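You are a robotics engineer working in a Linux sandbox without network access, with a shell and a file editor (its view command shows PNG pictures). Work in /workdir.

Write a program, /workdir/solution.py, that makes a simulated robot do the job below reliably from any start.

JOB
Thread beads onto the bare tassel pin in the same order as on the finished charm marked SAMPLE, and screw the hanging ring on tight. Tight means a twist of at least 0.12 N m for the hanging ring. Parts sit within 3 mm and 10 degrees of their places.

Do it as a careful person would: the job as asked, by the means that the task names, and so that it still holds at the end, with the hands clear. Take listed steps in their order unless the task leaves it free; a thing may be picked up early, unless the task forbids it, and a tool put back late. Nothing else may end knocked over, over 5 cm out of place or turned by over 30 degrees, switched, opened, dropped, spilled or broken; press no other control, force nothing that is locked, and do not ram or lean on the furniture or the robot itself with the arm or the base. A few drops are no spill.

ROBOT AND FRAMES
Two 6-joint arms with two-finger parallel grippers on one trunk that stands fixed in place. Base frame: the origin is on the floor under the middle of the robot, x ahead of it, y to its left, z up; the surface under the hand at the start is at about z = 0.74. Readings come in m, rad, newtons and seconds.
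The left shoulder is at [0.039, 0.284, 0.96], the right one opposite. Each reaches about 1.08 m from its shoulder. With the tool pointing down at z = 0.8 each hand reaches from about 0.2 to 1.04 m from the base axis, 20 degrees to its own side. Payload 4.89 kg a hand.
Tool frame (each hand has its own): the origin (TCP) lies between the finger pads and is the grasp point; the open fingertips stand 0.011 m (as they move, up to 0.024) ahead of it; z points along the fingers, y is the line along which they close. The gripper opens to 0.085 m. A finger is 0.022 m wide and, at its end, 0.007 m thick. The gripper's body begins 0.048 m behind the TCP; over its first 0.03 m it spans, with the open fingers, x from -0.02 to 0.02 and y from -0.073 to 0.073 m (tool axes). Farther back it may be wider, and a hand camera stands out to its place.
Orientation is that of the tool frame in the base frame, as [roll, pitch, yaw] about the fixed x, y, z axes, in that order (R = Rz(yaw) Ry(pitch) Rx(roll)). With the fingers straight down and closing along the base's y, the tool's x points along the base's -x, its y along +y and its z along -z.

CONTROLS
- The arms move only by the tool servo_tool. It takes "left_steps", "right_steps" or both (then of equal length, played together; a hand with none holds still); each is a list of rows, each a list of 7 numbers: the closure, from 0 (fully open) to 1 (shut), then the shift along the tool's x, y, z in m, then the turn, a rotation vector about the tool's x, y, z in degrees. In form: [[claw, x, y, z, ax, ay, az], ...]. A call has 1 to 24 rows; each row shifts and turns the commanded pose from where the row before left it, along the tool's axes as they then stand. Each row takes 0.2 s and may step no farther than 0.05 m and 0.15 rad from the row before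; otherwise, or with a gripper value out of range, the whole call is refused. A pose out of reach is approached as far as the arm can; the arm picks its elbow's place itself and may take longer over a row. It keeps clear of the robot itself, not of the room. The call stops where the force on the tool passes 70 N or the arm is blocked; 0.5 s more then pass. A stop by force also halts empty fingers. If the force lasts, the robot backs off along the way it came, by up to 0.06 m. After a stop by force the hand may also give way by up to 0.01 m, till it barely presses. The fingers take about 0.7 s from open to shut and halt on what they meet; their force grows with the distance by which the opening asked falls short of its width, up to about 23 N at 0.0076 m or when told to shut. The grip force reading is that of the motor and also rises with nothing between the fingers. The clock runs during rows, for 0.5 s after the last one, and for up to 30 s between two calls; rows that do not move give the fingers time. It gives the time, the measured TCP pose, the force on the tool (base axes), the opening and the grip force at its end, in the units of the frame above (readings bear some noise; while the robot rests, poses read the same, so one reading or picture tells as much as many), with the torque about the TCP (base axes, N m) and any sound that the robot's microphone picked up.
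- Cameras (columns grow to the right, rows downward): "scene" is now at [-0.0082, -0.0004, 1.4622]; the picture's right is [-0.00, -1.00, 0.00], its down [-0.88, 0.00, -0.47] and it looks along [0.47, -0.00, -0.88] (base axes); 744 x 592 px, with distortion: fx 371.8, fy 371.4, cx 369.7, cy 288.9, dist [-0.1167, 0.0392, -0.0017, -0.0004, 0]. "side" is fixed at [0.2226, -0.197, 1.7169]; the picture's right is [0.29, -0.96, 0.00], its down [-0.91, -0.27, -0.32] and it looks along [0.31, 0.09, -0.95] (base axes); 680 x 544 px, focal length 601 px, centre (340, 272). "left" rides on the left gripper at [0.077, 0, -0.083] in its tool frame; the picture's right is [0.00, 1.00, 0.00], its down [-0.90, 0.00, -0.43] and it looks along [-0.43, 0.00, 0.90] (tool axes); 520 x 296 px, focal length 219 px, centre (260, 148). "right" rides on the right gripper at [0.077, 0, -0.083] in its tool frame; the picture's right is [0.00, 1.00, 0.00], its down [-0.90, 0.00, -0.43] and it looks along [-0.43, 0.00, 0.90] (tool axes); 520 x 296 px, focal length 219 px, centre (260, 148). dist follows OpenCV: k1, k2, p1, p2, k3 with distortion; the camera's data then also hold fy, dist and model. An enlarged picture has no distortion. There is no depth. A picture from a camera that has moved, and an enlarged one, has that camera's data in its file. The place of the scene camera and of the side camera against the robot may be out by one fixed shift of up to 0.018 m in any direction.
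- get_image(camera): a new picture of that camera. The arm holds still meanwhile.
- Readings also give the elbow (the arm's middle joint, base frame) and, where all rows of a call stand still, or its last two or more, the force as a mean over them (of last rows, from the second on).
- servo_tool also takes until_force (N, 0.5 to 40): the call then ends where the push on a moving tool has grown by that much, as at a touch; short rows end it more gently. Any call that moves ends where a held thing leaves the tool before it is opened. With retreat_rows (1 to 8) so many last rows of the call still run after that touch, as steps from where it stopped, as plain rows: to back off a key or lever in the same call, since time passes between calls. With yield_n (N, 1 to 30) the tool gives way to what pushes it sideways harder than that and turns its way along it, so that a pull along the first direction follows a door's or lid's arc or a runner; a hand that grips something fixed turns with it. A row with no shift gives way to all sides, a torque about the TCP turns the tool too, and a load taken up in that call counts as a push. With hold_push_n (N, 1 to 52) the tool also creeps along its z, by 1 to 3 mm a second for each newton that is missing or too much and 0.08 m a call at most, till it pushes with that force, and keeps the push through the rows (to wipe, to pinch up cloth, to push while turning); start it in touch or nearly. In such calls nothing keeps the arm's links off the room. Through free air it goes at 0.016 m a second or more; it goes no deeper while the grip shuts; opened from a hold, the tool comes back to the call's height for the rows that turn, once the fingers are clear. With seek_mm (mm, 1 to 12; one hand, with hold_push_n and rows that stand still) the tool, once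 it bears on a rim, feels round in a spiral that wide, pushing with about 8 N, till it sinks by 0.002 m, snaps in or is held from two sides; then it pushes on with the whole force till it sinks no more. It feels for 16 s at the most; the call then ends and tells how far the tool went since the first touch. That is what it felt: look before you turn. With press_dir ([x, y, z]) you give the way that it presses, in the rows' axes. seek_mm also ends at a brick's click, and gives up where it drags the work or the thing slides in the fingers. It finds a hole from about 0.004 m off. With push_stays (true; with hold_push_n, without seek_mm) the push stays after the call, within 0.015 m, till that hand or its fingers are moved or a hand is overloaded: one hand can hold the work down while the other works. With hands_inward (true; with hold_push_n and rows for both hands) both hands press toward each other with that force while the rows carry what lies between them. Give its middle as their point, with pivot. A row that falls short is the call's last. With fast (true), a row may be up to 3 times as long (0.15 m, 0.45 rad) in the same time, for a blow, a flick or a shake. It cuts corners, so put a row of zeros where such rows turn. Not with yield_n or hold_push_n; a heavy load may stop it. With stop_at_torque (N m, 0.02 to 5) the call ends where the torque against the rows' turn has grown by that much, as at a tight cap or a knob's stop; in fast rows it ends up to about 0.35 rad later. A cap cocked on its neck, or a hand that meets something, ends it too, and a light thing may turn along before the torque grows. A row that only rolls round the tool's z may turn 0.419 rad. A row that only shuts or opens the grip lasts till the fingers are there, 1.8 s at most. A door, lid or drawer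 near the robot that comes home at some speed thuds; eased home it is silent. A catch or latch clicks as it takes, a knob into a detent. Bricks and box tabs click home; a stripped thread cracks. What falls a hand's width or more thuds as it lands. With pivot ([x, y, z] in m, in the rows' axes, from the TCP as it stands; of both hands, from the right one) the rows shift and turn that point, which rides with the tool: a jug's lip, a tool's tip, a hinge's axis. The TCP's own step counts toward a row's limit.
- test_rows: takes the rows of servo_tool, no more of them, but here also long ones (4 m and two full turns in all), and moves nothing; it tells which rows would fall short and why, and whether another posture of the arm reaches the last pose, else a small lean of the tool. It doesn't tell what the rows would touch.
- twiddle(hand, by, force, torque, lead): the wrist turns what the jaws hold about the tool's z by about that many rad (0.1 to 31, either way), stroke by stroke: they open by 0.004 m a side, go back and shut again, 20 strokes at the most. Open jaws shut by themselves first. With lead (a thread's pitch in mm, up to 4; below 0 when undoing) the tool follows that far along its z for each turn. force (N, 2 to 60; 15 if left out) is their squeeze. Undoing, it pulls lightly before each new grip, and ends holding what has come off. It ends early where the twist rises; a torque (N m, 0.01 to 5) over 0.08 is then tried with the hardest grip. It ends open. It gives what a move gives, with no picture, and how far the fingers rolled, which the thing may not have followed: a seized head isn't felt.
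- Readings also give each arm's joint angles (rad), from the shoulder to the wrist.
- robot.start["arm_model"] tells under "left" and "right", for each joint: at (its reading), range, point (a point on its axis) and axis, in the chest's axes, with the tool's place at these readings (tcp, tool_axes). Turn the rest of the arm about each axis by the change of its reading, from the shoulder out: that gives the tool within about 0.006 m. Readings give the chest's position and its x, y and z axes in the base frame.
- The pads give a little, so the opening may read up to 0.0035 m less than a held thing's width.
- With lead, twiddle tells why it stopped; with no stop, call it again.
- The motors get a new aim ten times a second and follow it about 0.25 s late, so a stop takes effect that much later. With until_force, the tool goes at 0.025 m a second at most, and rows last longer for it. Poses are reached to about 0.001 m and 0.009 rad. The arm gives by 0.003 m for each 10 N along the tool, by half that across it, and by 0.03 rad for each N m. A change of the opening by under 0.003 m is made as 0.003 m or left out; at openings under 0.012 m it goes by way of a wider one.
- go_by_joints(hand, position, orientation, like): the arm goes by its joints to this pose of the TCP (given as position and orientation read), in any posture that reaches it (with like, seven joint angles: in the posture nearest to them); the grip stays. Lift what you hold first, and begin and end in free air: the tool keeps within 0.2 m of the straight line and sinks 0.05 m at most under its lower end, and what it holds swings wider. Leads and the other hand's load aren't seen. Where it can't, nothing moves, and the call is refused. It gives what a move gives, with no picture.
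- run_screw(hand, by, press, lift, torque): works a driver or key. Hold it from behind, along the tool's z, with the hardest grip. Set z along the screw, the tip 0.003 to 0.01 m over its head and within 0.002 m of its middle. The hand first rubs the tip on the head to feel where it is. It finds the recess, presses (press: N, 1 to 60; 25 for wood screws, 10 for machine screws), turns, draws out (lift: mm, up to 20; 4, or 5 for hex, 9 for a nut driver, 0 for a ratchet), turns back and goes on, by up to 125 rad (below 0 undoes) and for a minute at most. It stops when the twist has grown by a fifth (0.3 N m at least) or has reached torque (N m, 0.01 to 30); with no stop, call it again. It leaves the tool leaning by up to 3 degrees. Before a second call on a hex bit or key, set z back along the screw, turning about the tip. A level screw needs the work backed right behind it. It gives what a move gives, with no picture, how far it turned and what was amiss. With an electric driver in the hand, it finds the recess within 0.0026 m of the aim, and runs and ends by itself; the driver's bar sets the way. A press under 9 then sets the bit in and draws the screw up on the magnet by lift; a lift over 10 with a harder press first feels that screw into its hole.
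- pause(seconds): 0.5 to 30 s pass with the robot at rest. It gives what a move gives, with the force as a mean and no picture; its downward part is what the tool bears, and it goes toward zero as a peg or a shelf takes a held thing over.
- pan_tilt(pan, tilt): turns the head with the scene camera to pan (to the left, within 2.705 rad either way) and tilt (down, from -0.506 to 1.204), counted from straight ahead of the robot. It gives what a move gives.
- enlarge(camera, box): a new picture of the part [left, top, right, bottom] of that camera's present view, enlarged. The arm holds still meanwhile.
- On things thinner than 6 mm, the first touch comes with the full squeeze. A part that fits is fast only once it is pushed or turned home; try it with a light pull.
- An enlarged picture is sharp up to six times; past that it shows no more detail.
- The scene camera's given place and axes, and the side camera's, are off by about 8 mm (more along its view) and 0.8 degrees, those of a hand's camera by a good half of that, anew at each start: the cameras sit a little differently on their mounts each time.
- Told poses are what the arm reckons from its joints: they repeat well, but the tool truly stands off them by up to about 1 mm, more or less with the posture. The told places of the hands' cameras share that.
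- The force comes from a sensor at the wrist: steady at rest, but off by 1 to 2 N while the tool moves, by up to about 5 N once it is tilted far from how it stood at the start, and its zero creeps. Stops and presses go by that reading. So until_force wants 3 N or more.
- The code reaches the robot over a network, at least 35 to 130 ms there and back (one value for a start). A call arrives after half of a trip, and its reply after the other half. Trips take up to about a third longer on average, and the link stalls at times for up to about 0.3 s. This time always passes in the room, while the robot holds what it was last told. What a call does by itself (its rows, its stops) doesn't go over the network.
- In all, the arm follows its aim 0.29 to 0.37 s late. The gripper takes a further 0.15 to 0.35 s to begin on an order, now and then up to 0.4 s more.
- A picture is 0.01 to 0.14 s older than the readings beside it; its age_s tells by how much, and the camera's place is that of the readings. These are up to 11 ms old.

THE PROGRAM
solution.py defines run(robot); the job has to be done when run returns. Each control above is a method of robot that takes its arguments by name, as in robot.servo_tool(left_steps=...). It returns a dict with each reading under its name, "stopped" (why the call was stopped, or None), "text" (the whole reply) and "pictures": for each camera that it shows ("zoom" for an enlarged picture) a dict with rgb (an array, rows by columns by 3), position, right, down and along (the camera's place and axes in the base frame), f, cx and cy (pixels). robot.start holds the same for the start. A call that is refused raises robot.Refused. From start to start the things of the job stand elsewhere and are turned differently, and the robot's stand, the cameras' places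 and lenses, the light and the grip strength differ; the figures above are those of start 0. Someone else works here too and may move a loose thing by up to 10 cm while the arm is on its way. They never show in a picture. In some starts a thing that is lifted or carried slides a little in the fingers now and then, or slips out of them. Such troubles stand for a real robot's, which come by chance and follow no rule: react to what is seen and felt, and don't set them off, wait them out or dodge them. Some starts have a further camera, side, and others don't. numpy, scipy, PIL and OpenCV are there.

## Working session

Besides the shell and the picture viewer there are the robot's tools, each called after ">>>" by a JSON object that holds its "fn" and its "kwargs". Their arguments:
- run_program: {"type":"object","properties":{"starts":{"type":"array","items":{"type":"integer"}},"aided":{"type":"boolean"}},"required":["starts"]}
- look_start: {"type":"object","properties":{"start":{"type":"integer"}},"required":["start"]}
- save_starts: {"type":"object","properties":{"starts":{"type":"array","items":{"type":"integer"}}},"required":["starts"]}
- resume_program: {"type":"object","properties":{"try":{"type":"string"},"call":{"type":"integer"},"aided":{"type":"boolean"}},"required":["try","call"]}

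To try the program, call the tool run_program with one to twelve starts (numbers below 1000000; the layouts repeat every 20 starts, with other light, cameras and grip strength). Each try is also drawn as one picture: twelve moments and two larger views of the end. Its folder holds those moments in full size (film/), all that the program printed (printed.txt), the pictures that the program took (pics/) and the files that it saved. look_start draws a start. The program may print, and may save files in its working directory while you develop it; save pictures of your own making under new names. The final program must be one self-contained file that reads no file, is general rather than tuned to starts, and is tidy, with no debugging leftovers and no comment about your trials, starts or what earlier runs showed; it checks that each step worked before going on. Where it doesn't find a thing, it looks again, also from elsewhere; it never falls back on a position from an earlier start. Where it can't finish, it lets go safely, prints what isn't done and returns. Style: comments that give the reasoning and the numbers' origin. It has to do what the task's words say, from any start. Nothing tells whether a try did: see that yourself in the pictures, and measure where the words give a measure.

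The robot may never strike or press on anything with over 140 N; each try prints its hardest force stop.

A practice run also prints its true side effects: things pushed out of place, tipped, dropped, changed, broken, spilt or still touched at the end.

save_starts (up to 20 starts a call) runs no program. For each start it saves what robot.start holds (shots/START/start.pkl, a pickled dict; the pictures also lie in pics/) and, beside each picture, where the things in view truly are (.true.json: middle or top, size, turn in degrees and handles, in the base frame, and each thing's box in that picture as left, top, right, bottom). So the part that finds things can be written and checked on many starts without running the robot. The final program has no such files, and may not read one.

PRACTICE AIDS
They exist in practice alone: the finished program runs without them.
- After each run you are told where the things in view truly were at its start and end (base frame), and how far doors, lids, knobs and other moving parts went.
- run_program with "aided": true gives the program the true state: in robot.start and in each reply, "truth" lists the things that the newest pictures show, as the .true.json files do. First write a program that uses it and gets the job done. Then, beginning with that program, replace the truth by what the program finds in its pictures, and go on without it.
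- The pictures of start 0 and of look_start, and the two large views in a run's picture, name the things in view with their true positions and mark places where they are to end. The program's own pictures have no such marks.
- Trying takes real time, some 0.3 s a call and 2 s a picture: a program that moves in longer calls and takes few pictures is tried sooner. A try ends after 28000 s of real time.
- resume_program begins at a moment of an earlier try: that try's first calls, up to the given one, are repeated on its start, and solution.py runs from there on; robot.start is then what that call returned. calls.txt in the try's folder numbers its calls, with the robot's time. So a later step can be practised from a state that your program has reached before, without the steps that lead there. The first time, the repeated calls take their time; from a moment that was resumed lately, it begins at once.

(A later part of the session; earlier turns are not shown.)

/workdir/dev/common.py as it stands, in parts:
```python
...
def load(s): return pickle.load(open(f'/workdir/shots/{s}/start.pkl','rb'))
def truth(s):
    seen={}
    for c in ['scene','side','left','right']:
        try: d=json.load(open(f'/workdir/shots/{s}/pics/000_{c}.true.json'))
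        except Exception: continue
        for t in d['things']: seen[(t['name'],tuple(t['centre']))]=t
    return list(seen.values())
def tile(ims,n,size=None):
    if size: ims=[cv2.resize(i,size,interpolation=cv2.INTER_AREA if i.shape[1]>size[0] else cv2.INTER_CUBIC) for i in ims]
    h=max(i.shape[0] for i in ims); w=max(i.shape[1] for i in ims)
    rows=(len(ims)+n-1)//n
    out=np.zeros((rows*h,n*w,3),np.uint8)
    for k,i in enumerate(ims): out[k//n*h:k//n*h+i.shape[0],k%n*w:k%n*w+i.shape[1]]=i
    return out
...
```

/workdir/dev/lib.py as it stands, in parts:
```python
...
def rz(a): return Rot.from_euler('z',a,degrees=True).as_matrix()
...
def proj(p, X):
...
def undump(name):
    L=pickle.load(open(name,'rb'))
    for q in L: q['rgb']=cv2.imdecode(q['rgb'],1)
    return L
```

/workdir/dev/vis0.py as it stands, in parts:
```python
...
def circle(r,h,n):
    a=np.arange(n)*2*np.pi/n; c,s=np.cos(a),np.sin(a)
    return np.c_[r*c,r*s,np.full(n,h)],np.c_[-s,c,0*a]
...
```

```bash
cd /workdir; cat dev/vis0.py; cat dev/t_cal.py; cat dev/t_st.py; cat solution.py
```

```text
import numpy as np, cv2, copy
from functools import cached_property, partial
from scipy.spatial.transform import Rotation
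X,Y,Z=np.eye(3)
def turn(v): return Rotation.from_rotvec(v).as_matrix()
def unit(v): return v/np.maximum(np.linalg.norm(v,axis=-1,keepdims=True),1e-12)
def pick(image,uv):
    flat=np.asarray(uv,np.float32).reshape(-1,2)
    grid=np.resize(flat,(-(-len(flat)//256),256,2))
    out=cv2.remap(image,grid,None,cv2.INTER_LINEAR)
    return out.reshape(grid.size//2,-1)[:len(flat)].reshape(np.shape(uv)[:-1]+image.shape[2:])
MOUNT_P=np.array([0.0769,0,-0.0833]); a=np.radians(25.5)
MOUNT_R=np.array([[0,1,0],[-np.cos(a),0,-np.sin(a)],[-np.sin(a),0,np.cos(a)]]).T
class View:
    def __init__(self, picture):
        self.rgb=picture['rgb']; self.eye=np.array(picture['position'],float)
        self.axes=Rotation.from_matrix(np.array([picture['right'],picture['down'],picture['along']],float).T).as_matrix()
        self.f=picture['f']; self.c=np.array([picture['cx'],picture['cy']])-0.5
    def at(self,eye,axes):
        self.edges; v=copy.copy(self); v.eye,v.axes=eye,axes; return v
    def project(self,P):
        d=(P-self.eye)@self.axes
        return d[...,:2]/np.maximum(d[...,2:],1e-3)*self.f+self.c
    def ray(self,uv):
        xy=(np.asarray(uv)-self.c)/self.f
        return np.concatenate([xy,np.ones_like(xy[...,:1])],-1)@self.axes.T
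    @cached_property
    def edges(self):
        im=cv2.GaussianBlur(np.sqrt(self.rgb.astype(np.float32)+8),(0,0),1.0)
        gx=cv2.Sobel(im,cv2.CV_32F,1,0); gy=cv2.Sobel(im,cv2.CV_32F,0,1)
        xx,xy,yy=(gx*gx).sum(2),(gx*gy).sum(2),(gy*gy).sum(2)
        return np.dstack([xx-yy,2*xy,xx+yy])/(6*np.median(xx+yy))
    def trace(self,P,T):
        uv=self.project(P); t=unit(self.project(P+1e-4*T)-uv)
        return uv,np.stack([-t[:,1],t[:,0]],1)
    def across(self,uv,n):
        e=pick(self.edges,uv)
        return e[...,0]*(n[...,0]**2-n[...,1]**2)+e[...,1]*2*n[...,0]*n[...,1], e[...,2]
    def agree(self,uv,n):
        s,tot=self.across(uv,n); return s/(tot+1)
    def inside(self,uv,m=2):
        h,w=self.rgb.shape[:2]; return (uv[...,0]>m)&(uv[...,0]<w-1-m)&(uv[...,1]>m)&(uv[...,1]<h-1-m)
def posed(view,outline,t,R):
    P,T=outline(R.T@(view.eye-t)); P=t+P@R.T
    uv,n=view.trace(P,T@R.T); ok=view.inside(uv)
    return P[ok],uv[ok],n[ok]
def fit(views,outlines,t0,R0,slack,reaches=(6,4,3,2,1.5,1.5),resid=None):
    x=np.zeros(6); w0=1/np.asarray(slack,float)**2
    for reach in reaches:
        t,R=t0+x[:3],turn(x[3:])@R0
        Js,ds,ws=[],[],[]
        for view,outline in zip(views,outlines):
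            P,uv,n=posed(view,outline,t,R)
            off=np.arange(-reach-.5,reach+.51,.5)
            s=np.log1p(np.maximum(view.across(uv[:,None]+off[:,None]*n[:,None],n[:,None])[0],0))
            peak=(s[:,1:-1]>=s[:,:-2])&(s[:,1:-1]>s[:,2:])
            gain=peak*np.minimum(s[:,1:-1],2.5)*np.exp(-.5*(off[1:-1]/reach)**2)
            k=gain.argmax(1); i=np.arange(len(k))
            a,b,c=s[i,k],s[i,k+1],s[i,k+2]
            d=off[k+1]+np.clip(.25*(a-c)/np.minimum(a-2*b+c,-1e-6),-.25,.25)
            cam=(P-view.eye)@view.axes
            w=np.c_[n,-(n*cam[:,:2]).sum(1)/cam[:,2]]@view.axes.T*view.f/cam[:,2:]
            Js.append(np.c_[w,np.cross(P-t,w)]); ds.append(d); ws.append(np.minimum(gain[i,k],1))
        J,d,w=np.vstack(Js),np.concatenate(ds),np.concatenate(ws)
        step=np.zeros(6)
        for _ in range(4):
            ww=w/(1+((d-J@step)/(reach/3))**2)/4
            step=np.linalg.solve((J.T*ww)@J+np.diag(w0),(J.T*ww)@d-w0*x)
        x+=step
    t,R=t0+x[:3],turn(x[3:])@R0
    if resid is not None: resid.extend([d-J@step,w])
    return t,R,np.mean(np.concatenate([v.agree(*posed(v,o,t,R)[1:]) for v,o in zip(views,outlines)]))
def slide(view,outline,t,R,radius,step=1.5):
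    P,uv,n=posed(view,outline,t,R)
    g=np.arange(-radius,radius+1e-6,step); D=np.stack(np.meshgrid(g,g),-1).reshape(-1,2)
    s=view.agree(uv+D[:,None],n).mean(1); k=s.argmax()
    return D[k],s[k]
def segments(pairs,step):
    P,T=[],[]
    for a,b in np.asarray(pairs,float):
        n=max(2,int(np.linalg.norm(b-a)/step))
        P.append(a+np.outer((np.arange(n)+.5)/n,b-a)); T.append(np.tile(unit(b-a),(n,1)))
    return np.vstack(P),np.vstack(T)
def circle(r,h,n):
    a=np.arange(n)*2*np.pi/n; c,s=np.cos(a),np.sin(a)
    return np.c_[r*c,r*s,np.full(n,h)],np.c_[-s,c,0*a]
def solid(profile): return np.vstack([circle(r,h,48)[0] for h,r in profile])
def silhouette(cloud,eye,n):
    look=unit(-eye); u=unit(np.cross(look,[0.3,0.5,0.8])); d=cloud-eye
    flat=d@np.stack([u,np.cross(look,u)],1)/(d@look)[:,None]
    hull=cv2.convexHull((flat*1e3).astype(np.float32),returnPoints=False).ravel(); hull=np.r_[hull,hull[0]]
    s=np.r_[0,np.cumsum(np.linalg.norm(np.diff(flat[hull],axis=0),axis=1))]
    at=(np.arange(n)+.5)*s[-1]/n; k=np.searchsorted(s,at)-1
    run=cloud[hull[k+1]]-cloud[hull[k]]
    return cloud[hull[k]]+run*((at-s[k])/(s[k+1]-s[k]))[:,None],unit(run)
def join(*parts): return np.vstack([p for p,_ in parts]),np.vstack([t for _,t in parts])
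def draw(view,outline,t,R,k=2,im=None,col=(255,255,0)):
    if im is None: im=cv2.resize(view.rgb[:,:,::-1],None,fx=k,fy=k,interpolation=cv2.INTER_CUBIC)
    for u in posed(view,outline,t,R)[1]: cv2.circle(im,tuple(np.round(((u+.5)*k-.5)*16).astype(int)),12,col,-1,cv2.LINE_AA,4)
    return im
def tip_ahead(gap): return -0.033+np.sqrt(0.0575**2-(gap/2-0.0057)**2)
def pad_outline(gap,p=(0.0018,0.0070,0.0025,0.0370)):
    inner,outer,short,length=p; tip=tip_ahead(gap); pairs=[]
    for s in (-1,1):
        a,b=s*(gap/2+inner),s*(gap/2+outer); m=s*0.0008
        pairs+=[[(.011,a,tip-.007),(.011,a,tip-length+.001)],[(.011,b,tip-.007),(.011,b,tip-length+.001)]]
        for z in (tip-short,tip-length): pairs+=[[(.011,a+m,z),(.011,b-m,z)]]*4
    out=segments(pairs,0.001)
    return lambda eye: out
def box_edges(lo,hi,eye):
    pairs=[]; B=np.array([lo,hi],float)
    for k in range(3):
        i,j=(k+1)%3,(k+2)%3
        for a in (0,1):
            for b in (0,1):
                if (eye[i]-B[a,i])*(2*a-1)>0 or (eye[j]-B[b,j])*(2*b-1)>0:
                    e=B.copy(); e[:,i]=B[a,i]; e[:,j]=B[b,j]; pairs.append(e)
    return pairs
import sys; sys.path.insert(0,'/workdir/dev')
from vis0 import *; from lib import undump; from common import tile
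from scipy.optimize import least_squares, minimize
L=undump('/workdir/runs/010_start5/log.pkl')
tips=[q for q in L if q['tag']=='tip']
man=[(109,165),(450,120),(767,158),(1108,115),(1423,163),(159,441),(432,503),(771,451),(1088,508),(1424,463)]
obs=[];V=[]
for k,(q,m) in enumerate(zip(tips,man)):
    v=View(q); u=(v.project(np.array([.588,-.06,.977]))+.5).astype(int)
    obs.append(u+(np.array(m)-[k%5*320,k//5*320]-159.5)/2); V.append(v)
def cor(v,x): return v.at(v.eye+v.axes@x[:3],v.axes@turn(x[3:6]))
def res(x): return np.r_[np.concatenate([cor(v,x).project(x[6:])-o for v,o in zip(V,obs)])/1.5,x[:3]/.01,x[3:6]/.008,(x[8]-.977)/.0002]
s=least_squares(res,np.r_[np.zeros(6),.588,-.06,.977],x_scale=1e-3); x=s.x; print(x.round(5),(res(x)[:20]*1.5).round(1)); print(np.sqrt(np.diag(np.linalg.inv(s.jac.T@s.jac))).round(5))
eye=MOUNT_P+MOUNT_R@x[:3]; ax=MOUNT_R@turn(x[3:6]); print('eye',eye)
F=[q for q in L if q['tag']=='finger' and q['hand']=='right']
ims=[]
for q in (F[1],F[3],F[4]):
    v=View(q).at(eye,ax); g=q['st']['right_finger_gap']
    A,Zz=np.meshgrid(np.arange(-0.005,0.018,0.00005)+g/2,np.arange(-0.045,0.008,0.0001)+tip_ahead(g))
    im=pick(q['rgb'][:,:,::-1].copy(),v.project(np.stack([A*0+.011,A,Zz],-1))); im=(255*(im/255)**0.6).astype(np.uint8)
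    for y in range(-4,18,2): c=int(round((y+5)/.05)); im[::6,c]=(0,255,0); cv2.putText(im,str(y),(c-6,12),0,.4,(0,0,255))
    for z in range(-40,8,5): c=int(round((z+45)/.1)); im[c,::6]=(0,255,0); cv2.putText(im,str(z),(0,c),0,.4,(0,0,255))
    ims.append(im)
cv2.imwrite('/workdir/dev/v.png',tile(ims,3))
import sys; sys.path.insert(0,'/workdir/dev')
from vis0 import *; from lib import undump; from common import tile
from scipy.optimize import least_squares, minimize
np.set_printoptions(precision=4,suppress=True)
L=undump('/workdir/runs/010_start5/log.pkl')
F=[q for q in L if q['tag']=='finger' and q['hand']=='right']
V=[View(q).at(np.array([0.0701,0.0024,-0.0682]),MOUNT_R) for q in F[:4]]
O=[pad_outline(q['st']['right_finger_gap']) for q in F[:4]]
t,R,s=fit(V[:3],O[:3],np.zeros(3),np.eye(3),[.01]*3+[.02]*3,(12,8,6,4,3,2,2,2))
eye=R.T@(V[0].eye-t); ax=R.T@MOUNT_R; print(s,eye,Rotation.from_matrix(MOUNT_R.T@ax).as_rotvec())
de=MOUNT_R.T@(eye-MOUNT_P); dR=MOUNT_R.T@ax
def cor(q):
    v=View(q); return v.at(v.eye+v.axes@de,v.axes@dR)
S=[cor(q) for q in L if q['tag']=='stand']
def stand(p,eye):
    bx,by,bz,tx,ty,z0,z1,hx,hz,ta,tb,tw,tz=p
    pairs=box_edges((-bx,-by,0),(bx,by,bz),eye)+box_edges((-tx,-ty,z0),(tx,ty,z1),eye)+box_edges((-hx,-hx,z1),(hx,hx,hz),eye)
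    for s in (-1,1): pairs+=[[(-tw,s*ta,tz),(-tw,s*tb,tz)],[(tw,s*ta,tz),(tw,s*tb,tz)],[(-tw,s*tb,tz),(tw,s*tb,tz)]]
    return segments(pairs,0.002)
p=np.array([.03,.045,.012,.018,.04,.09,.104,.011,.1115,.045,.067,.011,.003])
places=[np.array([.588,-.06,.74]),np.array([.648,.11,.74])]
def score(p,k):
    return np.mean([v.agree(*posed(v,partial(stand,p),places[i%2],np.eye(3))[1:]).mean() for i,v in enumerate(S)])
for it in range(3):
    for k in range(len(p)):
        if k==9: p[9]=p[1]; continue
        g=np.arange(-.004,.0041,.00025); sc=[score(p+d*np.eye(len(p))[k],k) for d in g]; p[k]+=g[np.argmax(sc)]
    for j in range(2):
        places[j]=fit(S[j::2],[partial(stand,p)]*3,places[j],np.eye(3),[.002,.002,.0005,1e-5,1e-5,1e-5],(3,2,1.5))[0]
    print(p*1000,max(sc),places)
cv2.imwrite('/workdir/dev/v.png',tile([draw(v,partial(stand,p),places[i%2],np.eye(3),1.5) for i,v in enumerate(S[:4])],2))
import sys; sys.path.insert(0,'/workdir/dev')
from lib import *
def run(robot):
    b=Bot(robot)
    pin=np.array(b.thing('tassel pin')['centre']); pin[2]=0.977
    smp=np.array(b.thing('finished charm')['centre'])
    b.go('left',[0.45,0.35,1.15],DOWN); b.go('right',[0.5,-0.2,1.15],DOWN)
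    for h in ('left','right'):
        for c in (0,0.5,1):
            b.claw(h,c,1); p,R=b.pose(h); g=b.st[h+'_finger_gap']
            if c<0.2:
                for s in (-1,1): keep(b,'finger',b.zoom(h,p+R@[0.011,s*g/2,0],3),h)
            keep(b,'finger',b.zoom(h,p+R@[0.011,0,0.003],2 if c<0.2 else 3),h)
    h='right'; b.claw(h,0.6)
    for yaw in (0,60,120,-60,-120):
        R=rz(yaw)@DOWN
        for dz in (0.05,0.12):
            b.go(h,pin+[0,0,dz],R); keep(b,'tip',b.zoom(h,pin,6),h)
    b.go(h,[0.5,-0.2,1.15],DOWN)
    # the gripper from the side and from the front, by the other hand
    b.go(h,[0.5,-0.1,1.12],DOWN)
    p,R=look_pose(np.array([0.47,0.25,1.25]),[0.47,-0.1,1.22],[0,0,-1]); b.go('left',p,R); 
    keep(b,'grip',b.zoom('left',[0.47,-0.1,1.22],1.2),'left')
    b.go(h,[0.5,-0.1,1.12],rz(90)@DOWN); keep(b,'grip',b.zoom('left',[0.47,-0.1,1.22],1.2),'left')
    b.go(h,[0.45,-0.35,1.15],DOWN); b.go('left',[0.45,0.35,1.15],DOWN)
    # stands
    for eye,tg,hint in (([-0.25,0,1.1],[0,0,0.86],[1,0,1]),([-0.1,-0.25,1.1],[0,0,0.86],[0,1,1]),([-0.08,0,1.2],[0,0,0.8],[1,0,0])):
        p,R=look_pose(np.array([pin[0]+eye[0],pin[1]+eye[1],eye[2]]),np.array([pin[0],pin[1],tg[2]]),hint)
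        b.go(h,[p[0],p[1],1.15],R); b.go(h,p,R); keep(b,'over',b.img(h),h)
        keep(b,'stand',b.zoom(h,[pin[0],pin[1],0.8],2.5),h); keep(b,'stand',b.zoom(h,[smp[0],smp[1],0.8],2.5),h); keep(b,'sample',b.zoom(h,[smp[0],smp[1],0.93],2.5),h)
        b.go(h,[p[0],p[1],1.15],R)
    dump(b,'log.pkl')
```

View /workdir/start0/pics/000_scene.png

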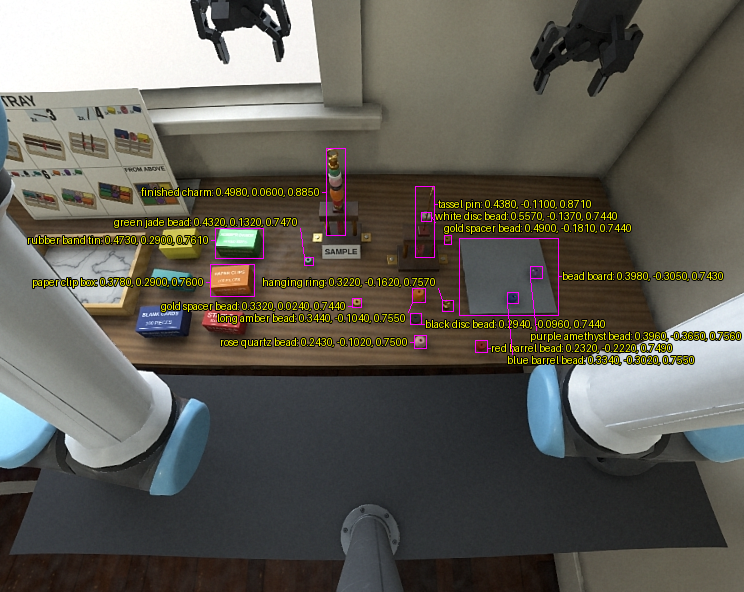

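```bash
cd /workdir; cat > dev/t1.py <<'E'
import sys; sys.path.insert(0,'/workdir/dev')
from lib import undump; from common import *
L=undump('/workdir/runs/010_start5/log.pkl')
ims=[q['rgb'][:,:,::-1] for q in L if q['tag'] in('over','stand','sample')]
cv2.imwrite('dev/v.png',tile(ims,4,(480,273)))
E
python dev/t1.py
```

```text
(no output)
```

View /workdir/dev/v.png

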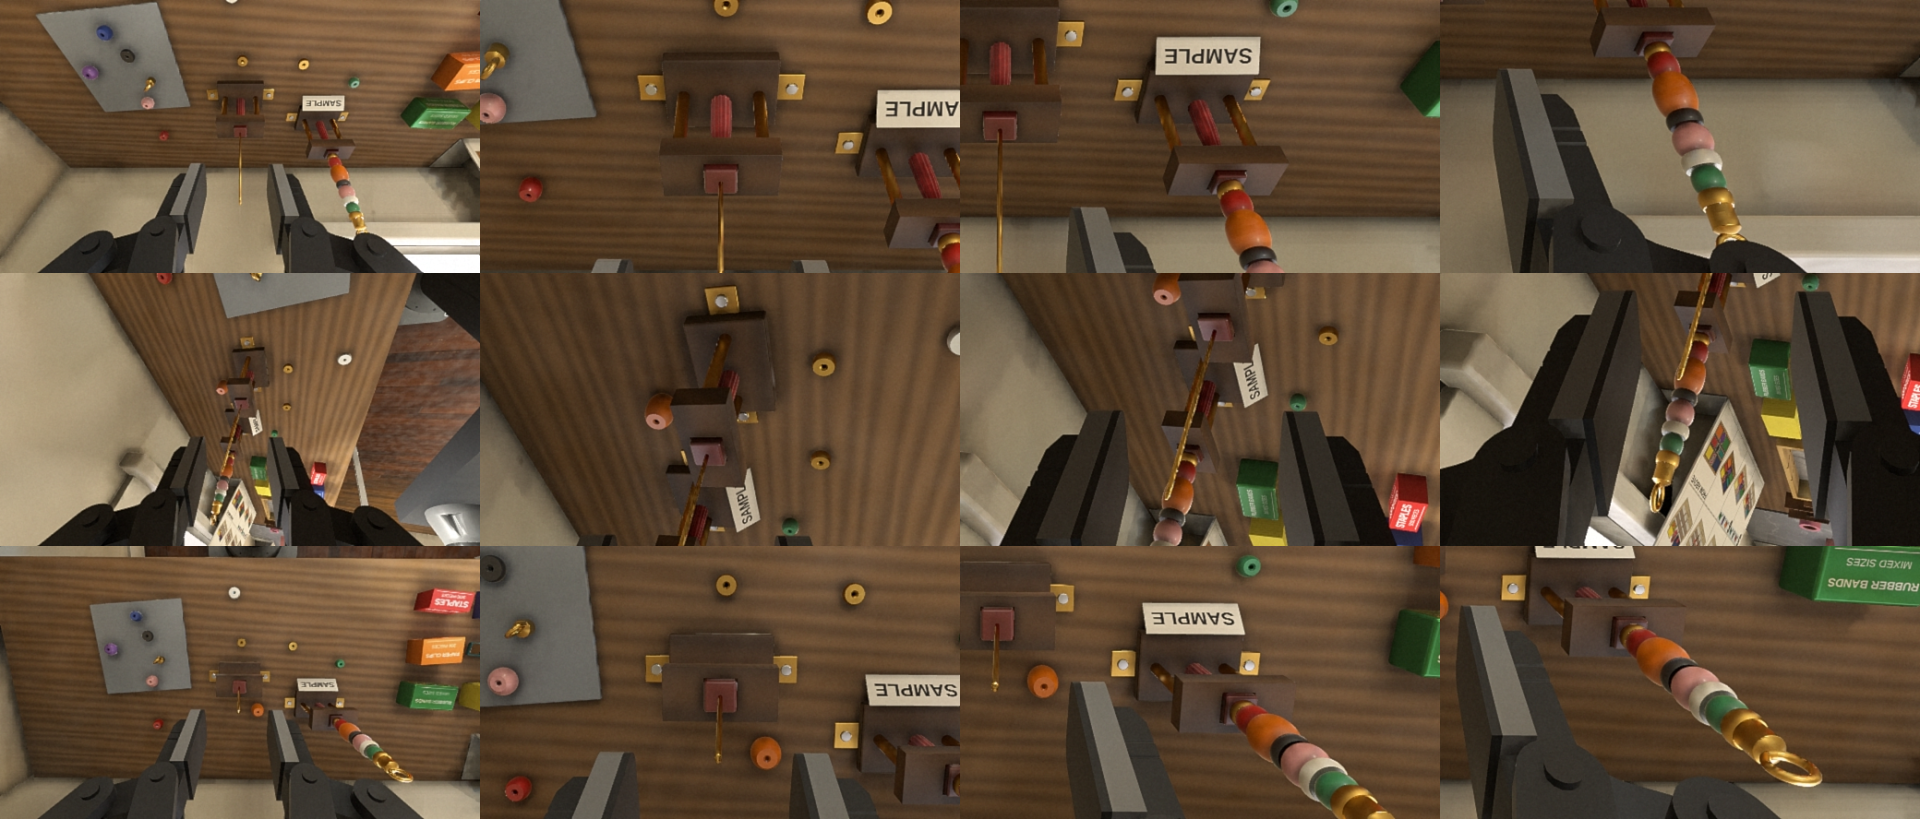

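```bash
cd /workdir; cat > dev/t1.py <<'E'
import sys; sys.path.insert(0,'/workdir/dev')
from common import *
from lib import rz
def frame(s):
    T=truth(s); pin=[t for t in T if t['name']=='tassel pin'][0]; sm=[t for t in T if t['name']=='finished charm'][0]
    d=np.array(sm['centre'])-pin['centre']; yaw=np.degrees(np.arctan2(d[1],d[0])-np.arctan2(.17,.06))
    return np.array([*pin['centre'][:2],0]),rz(round(yaw/5)*5)
def boxlines(lo,hi):
    out=[]
    B=np.array([lo,hi],float)
    for k in range(3):
        i,j=(k+1)%3,(k+2)%3
        for a in (0,1):
            for b in (0,1):
                e=B.copy(); e[:,i]=B[a,i]; e[:,j]=B[b,j]; out.append(np.linspace(e[0],e[1],40))
    return np.vstack(out)
if __name__=='__main__':
  for s in range(20):
    st=load(s); o,R=frame(s)
    print(s,o[:2],'scene',np.round(R.T@(np.array(st['pictures']['scene']['position'])-o),2),np.round(R.T@st['pictures']['scene']['along'],2),'side',np.round(R.T@(np.array(st['pictures']['side']['position'])-o),2), np.round(st['left_position'],2),np.round(st['right_position'],2))
E
python dev/t1.py
```

```text
0 [ 0.438 -0.11 ] scene [-0.45  0.11  1.46] [ 0.47 -0.   -0.88] side [-0.22 -0.09  1.72] [0.64 0.2  1.09] [ 0.55 -0.33  1.09]
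1 [ 0.688 -0.06 ] scene [-0.68  0.04  1.48] [ 0.66 -0.1  -0.75] side [-0.12 -0.15  1.8 ] [0.47 0.04 1.14] [ 0.49 -0.38  1.06]
2 [ 0.638 -0.06 ] scene [-0.64  0.03  1.48] [ 0.57 -0.2  -0.8 ] side [-0.08 -0.21  1.8 ] [0.53 0.18 1.07] [ 0.58 -0.28  1.14]
3 [0.812 0.303] scene [-0.51  0.34  1.6 ] [ 0.47 -0.48 -0.74] side [-0.42 -0.31  1.78] [0.49 0.38 1.1 ] [ 0.6  -0.06  1.05]
4 [ 0.688 -0.06 ] scene [-0.68  0.04  1.48] [ 0.64 -0.13 -0.76] side [ 0.03 -0.3   1.75] [0.53 0.19 1.15] [ 0.51 -0.23  1.06]
5 [ 0.588 -0.06 ] scene [-0.58  0.05  1.48] [ 0.61 -0.04 -0.79] side [0.08 0.16 1.71] [0.53 0.19 1.06] [ 0.56 -0.26  1.12]
6 [ 0.488 -0.06 ] scene [-0.5   0.02  1.47] [ 0.49 -0.23 -0.84] side [ 0.11 -0.36  1.78] [ 0.56 -0.02  1.08] [ 0.41 -0.38  1.07]
7 [ 0.688 -0.06 ] scene [-0.68  0.06  1.48] [ 0.65  0.02 -0.76] side [ 0.1  -0.23  1.76] [0.54 0.13 1.14] [ 0.55 -0.37  1.06]
8 [ 0.488 -0.06 ] scene [-0.49  0.04  1.47] [ 0.51 -0.12 -0.85] side [-0.32 -0.08  1.77] [0.6  0.19 1.11] [ 0.5  -0.33  1.16]
9 [ 0.588 -0.06 ] scene [-0.51 -0.31  1.64] [ 0.54  0.25 -0.8 ] side [ 0.05 -0.15  1.79] [0.56 0.03 1.07] [ 0.4  -0.39  1.12]
10 [ 0.588 -0.06 ] scene [-0.58  0.04  1.48] [ 0.6  -0.11 -0.79] side [ 0.13 -0.21  1.81] [0.56 0.06 1.07] [ 0.45 -0.34  1.12]
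11 [ 0.538 -0.06 ] scene [-0.54  0.04  1.47] [ 0.56 -0.15 -0.82] side [ 0.05 -0.23  1.87] [0.56 0.02 1.1 ] [ 0.36 -0.43  1.06]
12 [0.812 0.303] scene [-0.53  0.39  1.55] [ 0.49 -0.51 -0.71] side [-0.46 -0.3   1.77] [0.52 0.43 1.08] [ 0.56 -0.05  1.09]
13 [ 0.488 -0.06 ] scene [-0.49  0.03  1.47] [ 0.5  -0.18 -0.85] side [-0.19 -0.07  1.82] [ 0.56 -0.03  1.06] [ 0.39 -0.4   1.11]
14 [ 0.688 -0.11 ] scene [0.18 0.3  1.65] [-0.33 -0.41 -0.85] side [-0.37 -0.3   1.76] [0.56 0.07 1.1 ] [ 0.66 -0.46  1.06]
15 [ 0.588 -0.06 ] scene [-0.55 -0.29  1.57] [ 0.59  0.25 -0.77] side [0.05 0.09 1.72] [0.47 0.06 1.14] [ 0.43 -0.37  1.16]
16 [ 0.538 -0.06 ] scene [-0.54  0.05  1.47] [ 0.57 -0.08 -0.82] side [-0.21  0.13  1.7 ] [0.53 0.19 1.09] [ 0.58 -0.28  1.06]
17 [ 0.638 -0.11 ] scene [-0.64  0.07  1.48] [ 0.55 -0.26 -0.79] side [-0.15 -0.01  1.83] [0.54 0.15 1.14] [ 0.59 -0.42  1.07]
18 [ 0.488 -0.11 ] scene [-0.5   0.07  1.47] [ 0.49 -0.25 -0.84] side [-0.07 -0.09  1.73] [0.47 0.05 1.15] [ 0.54 -0.43  1.08]
19 [ 0.688 -0.06 ] scene [-0.49 -0.35  1.66] [ 0.47  0.34 -0.81] side [ 0.07 -0.2   1.83] [0.59 0.17 1.12] [ 0.66 -0.32  1.05]
```

```bash
cd /workdir; cat > dev/t2.py <<'E'
import sys; sys.path.insert(0,'/workdir/dev')
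from t1 import *
ims=[]
for s,c in ((0,'scene'),(9,'scene'),(3,'scene'),(14,'scene'),(5,'side'),(12,'side')):
    p=load(s)['pictures'][c]; o,R=frame(s); im=p['rgb'][:,:,::-1].copy()
    im=(255*(im/255)**0.7).astype(np.uint8)
    def dr(P,col):
        d=(P-p['position']); z=d@p['along']; ok=(z>0.1)&(np.linalg.norm(d,axis=1)<z*1.7)
        for u in proj(p,P[ok]).astype(int): cv2.circle(im,tuple(u),1,col,-1)
    dr(o+boxlines((-.24,-.52,.74),(.26,.9,.74))@R.T,(0,255,0))
    dr(o+boxlines((.215,.04,.89),(.28,.9,.92))@R.T,(0,0,255))
    dr(boxlines((-.13,-.52,.8),(.17,.52,.8)),(255,255,0))
    ims.append(im)
cv2.imwrite('dev/v.png',tile(ims,3,(660,526)))
E
python dev/t2.py
```

```text
(no output)
```

View /workdir/dev/v.png

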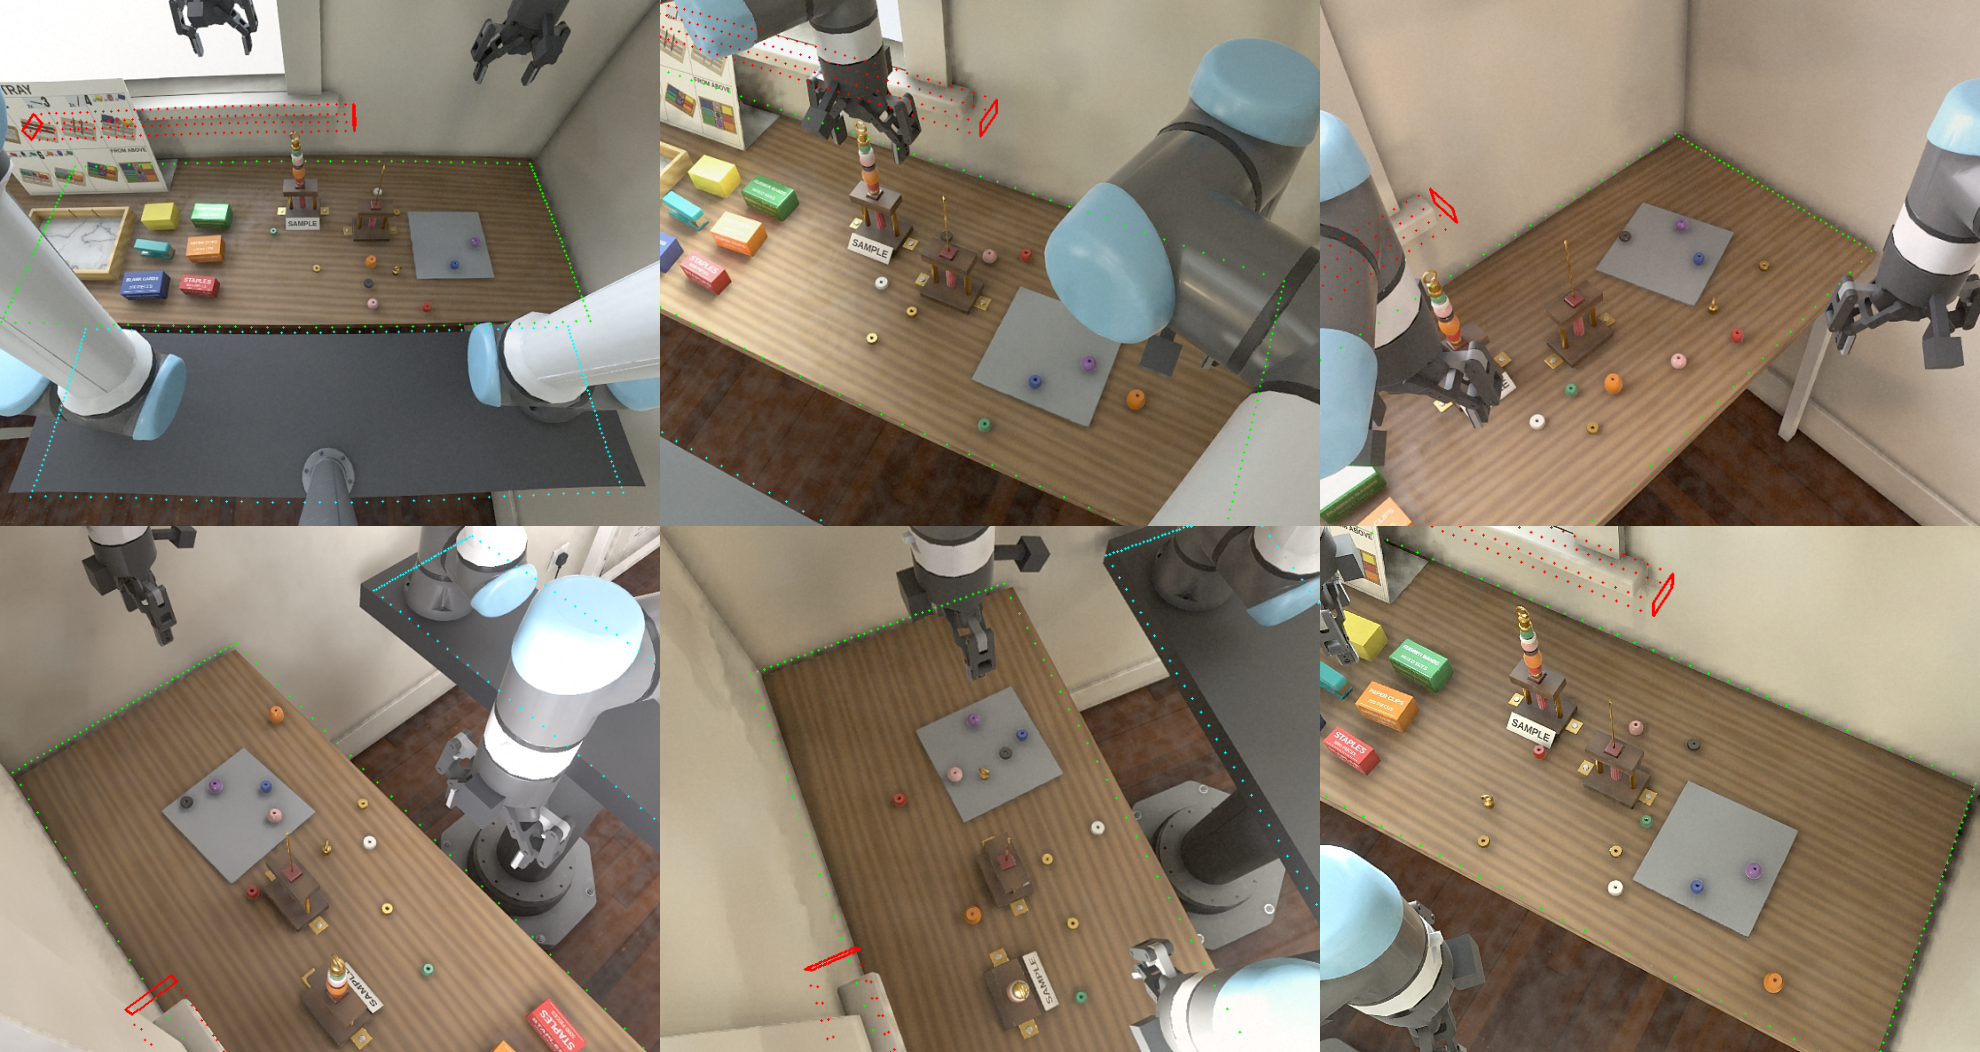

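```bash
cd /workdir; cat > dev/t3.py <<'E'
import sys; sys.path.insert(0,'/workdir/dev')
from common import *
st=load(0)
for h in ('left','right'):
    m=st['arm_model'][h]
    for k,v in m.items():
        if isinstance(v,list) and isinstance(v[0],dict):
            for j in v: print(h,j)
        else: print(h,k,v)
print([k for k in st])
E
python dev/t3.py; ls runs/010_start5 runs/010_start5/pics | head -30; head -5 runs/010_start5/calls.txt
```

```text
left at [0.15149, 0.26861, 0.0, 1.3912, 1.65894, 1.57062, 0.1508]
left range [[-2.96706, 2.96706], [-1.65806, 1.95477], [0.0, 0.0], [0.03491, 2.86234], [-1.15192, 4.76475], [-2.96706, 2.96706], [-3.05433, 3.05433]]
left point [[0.06, 0.42, 0.0], [0.0392, 0.2836, 0.0], [0.0392, 0.2836, 0.0], [0.1704, 0.3961, 0.4098], [0.5564, 0.3371, 0.3749], [0.5373, 0.2116, 0.3749], [0.636, 0.1965, 0.2748]]
left axis [[0.0, 0.0, -1.0], [0.1509, 0.9885, 0.0], [0.0, 0.0, 0.0], [0.1509, 0.9885, 0.0], [-0.1509, -0.9885, 0.0], [0.9885, -0.1509, -0.001], [0.001, 0.0001, 1.0]]
left slides [False, False, False, False, False, False, False]
left tcp [0.6359, 0.1965, 0.1328]
left tool_axes [[-1.0, 0.0007, 0.001], [0.0007, 1.0, -0.0001], [-0.001, -0.0001, -1.0]]
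right at [-0.08186, -0.00646, 0.0, 1.71548, 1.70885, 1.57149, -0.08238]
right range [[-2.96706, 2.96706], [-1.65806, 1.95477], [0.0, 0.0], [0.03491, 2.86234], [-1.15192, 4.76475], [-2.96706, 2.96706], [-3.05433, 3.05433]]
right point [[0.06, -0.42, 0.0], [0.0713, -0.2825, 0.0], [0.0713, -0.2825, 0.0], [0.0578, -0.4128, 0.425], [0.4448, -0.4445, 0.3709], [0.4552, -0.318, 0.3709], [0.5548, -0.3262, 0.2709]]
right axis [[0.0, 0.0, 1.0], [0.0818, 0.9967, 0.0], [0.0, 0.0, 0.0], [0.0818, 0.9967, 0.0], [-0.0818, -0.9967, 0.0], [-0.9967, 0.0818, 0.0003], [-0.0004, -0.0006, -1.0]]
right slides [False, False, False, False, False, False, False]
right tcp [0.5548, -0.3263, 0.1289]
right tool_axes [[-1.0, -0.0006, 0.0004], [-0.0006, 1.0, -0.0006], [-0.0004, -0.0006, -1.0]]
['stopped', 'text', 'time_s', 'left_position', 'left_orientation', 'left_contact_force', 'left_torque', 'left_finger_gap', 'left_finger_force', 'left_joint angles', 'left_elbow', 'right_position', 'right_orientation', 'right_contact_force', 'right_torque', 'right_finger_gap', 'right_finger_force', 'right_joint angles', 'right_elbow', 'chest position', 'chest axes', 'head pan, tilt', 'pictures', 'arm_model']
runs/010_start5:
calls.txt
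film
film.png
log.pkl
pics
printed.txt
solution.py

runs/010_start5/pics:
000_left.json
000_left.png
000_right.json
000_right.png
000_scene.json
000_scene.png
000_side.json
000_side.png
004_zoom.json
004_zoom.png
005_zoom.json
005_zoom.png
006_zoom.json
006_zoom.png
009_zoom.json
009_zoom.png
011_zoom.json
011_zoom.png
013_zoom.json
013_zoom.png
1 2.0 s servo_tool
2 3.3 s servo_tool
3 4.2 s servo_tool
4 4.3 s enlarge
5 4.4 s enlarge
```

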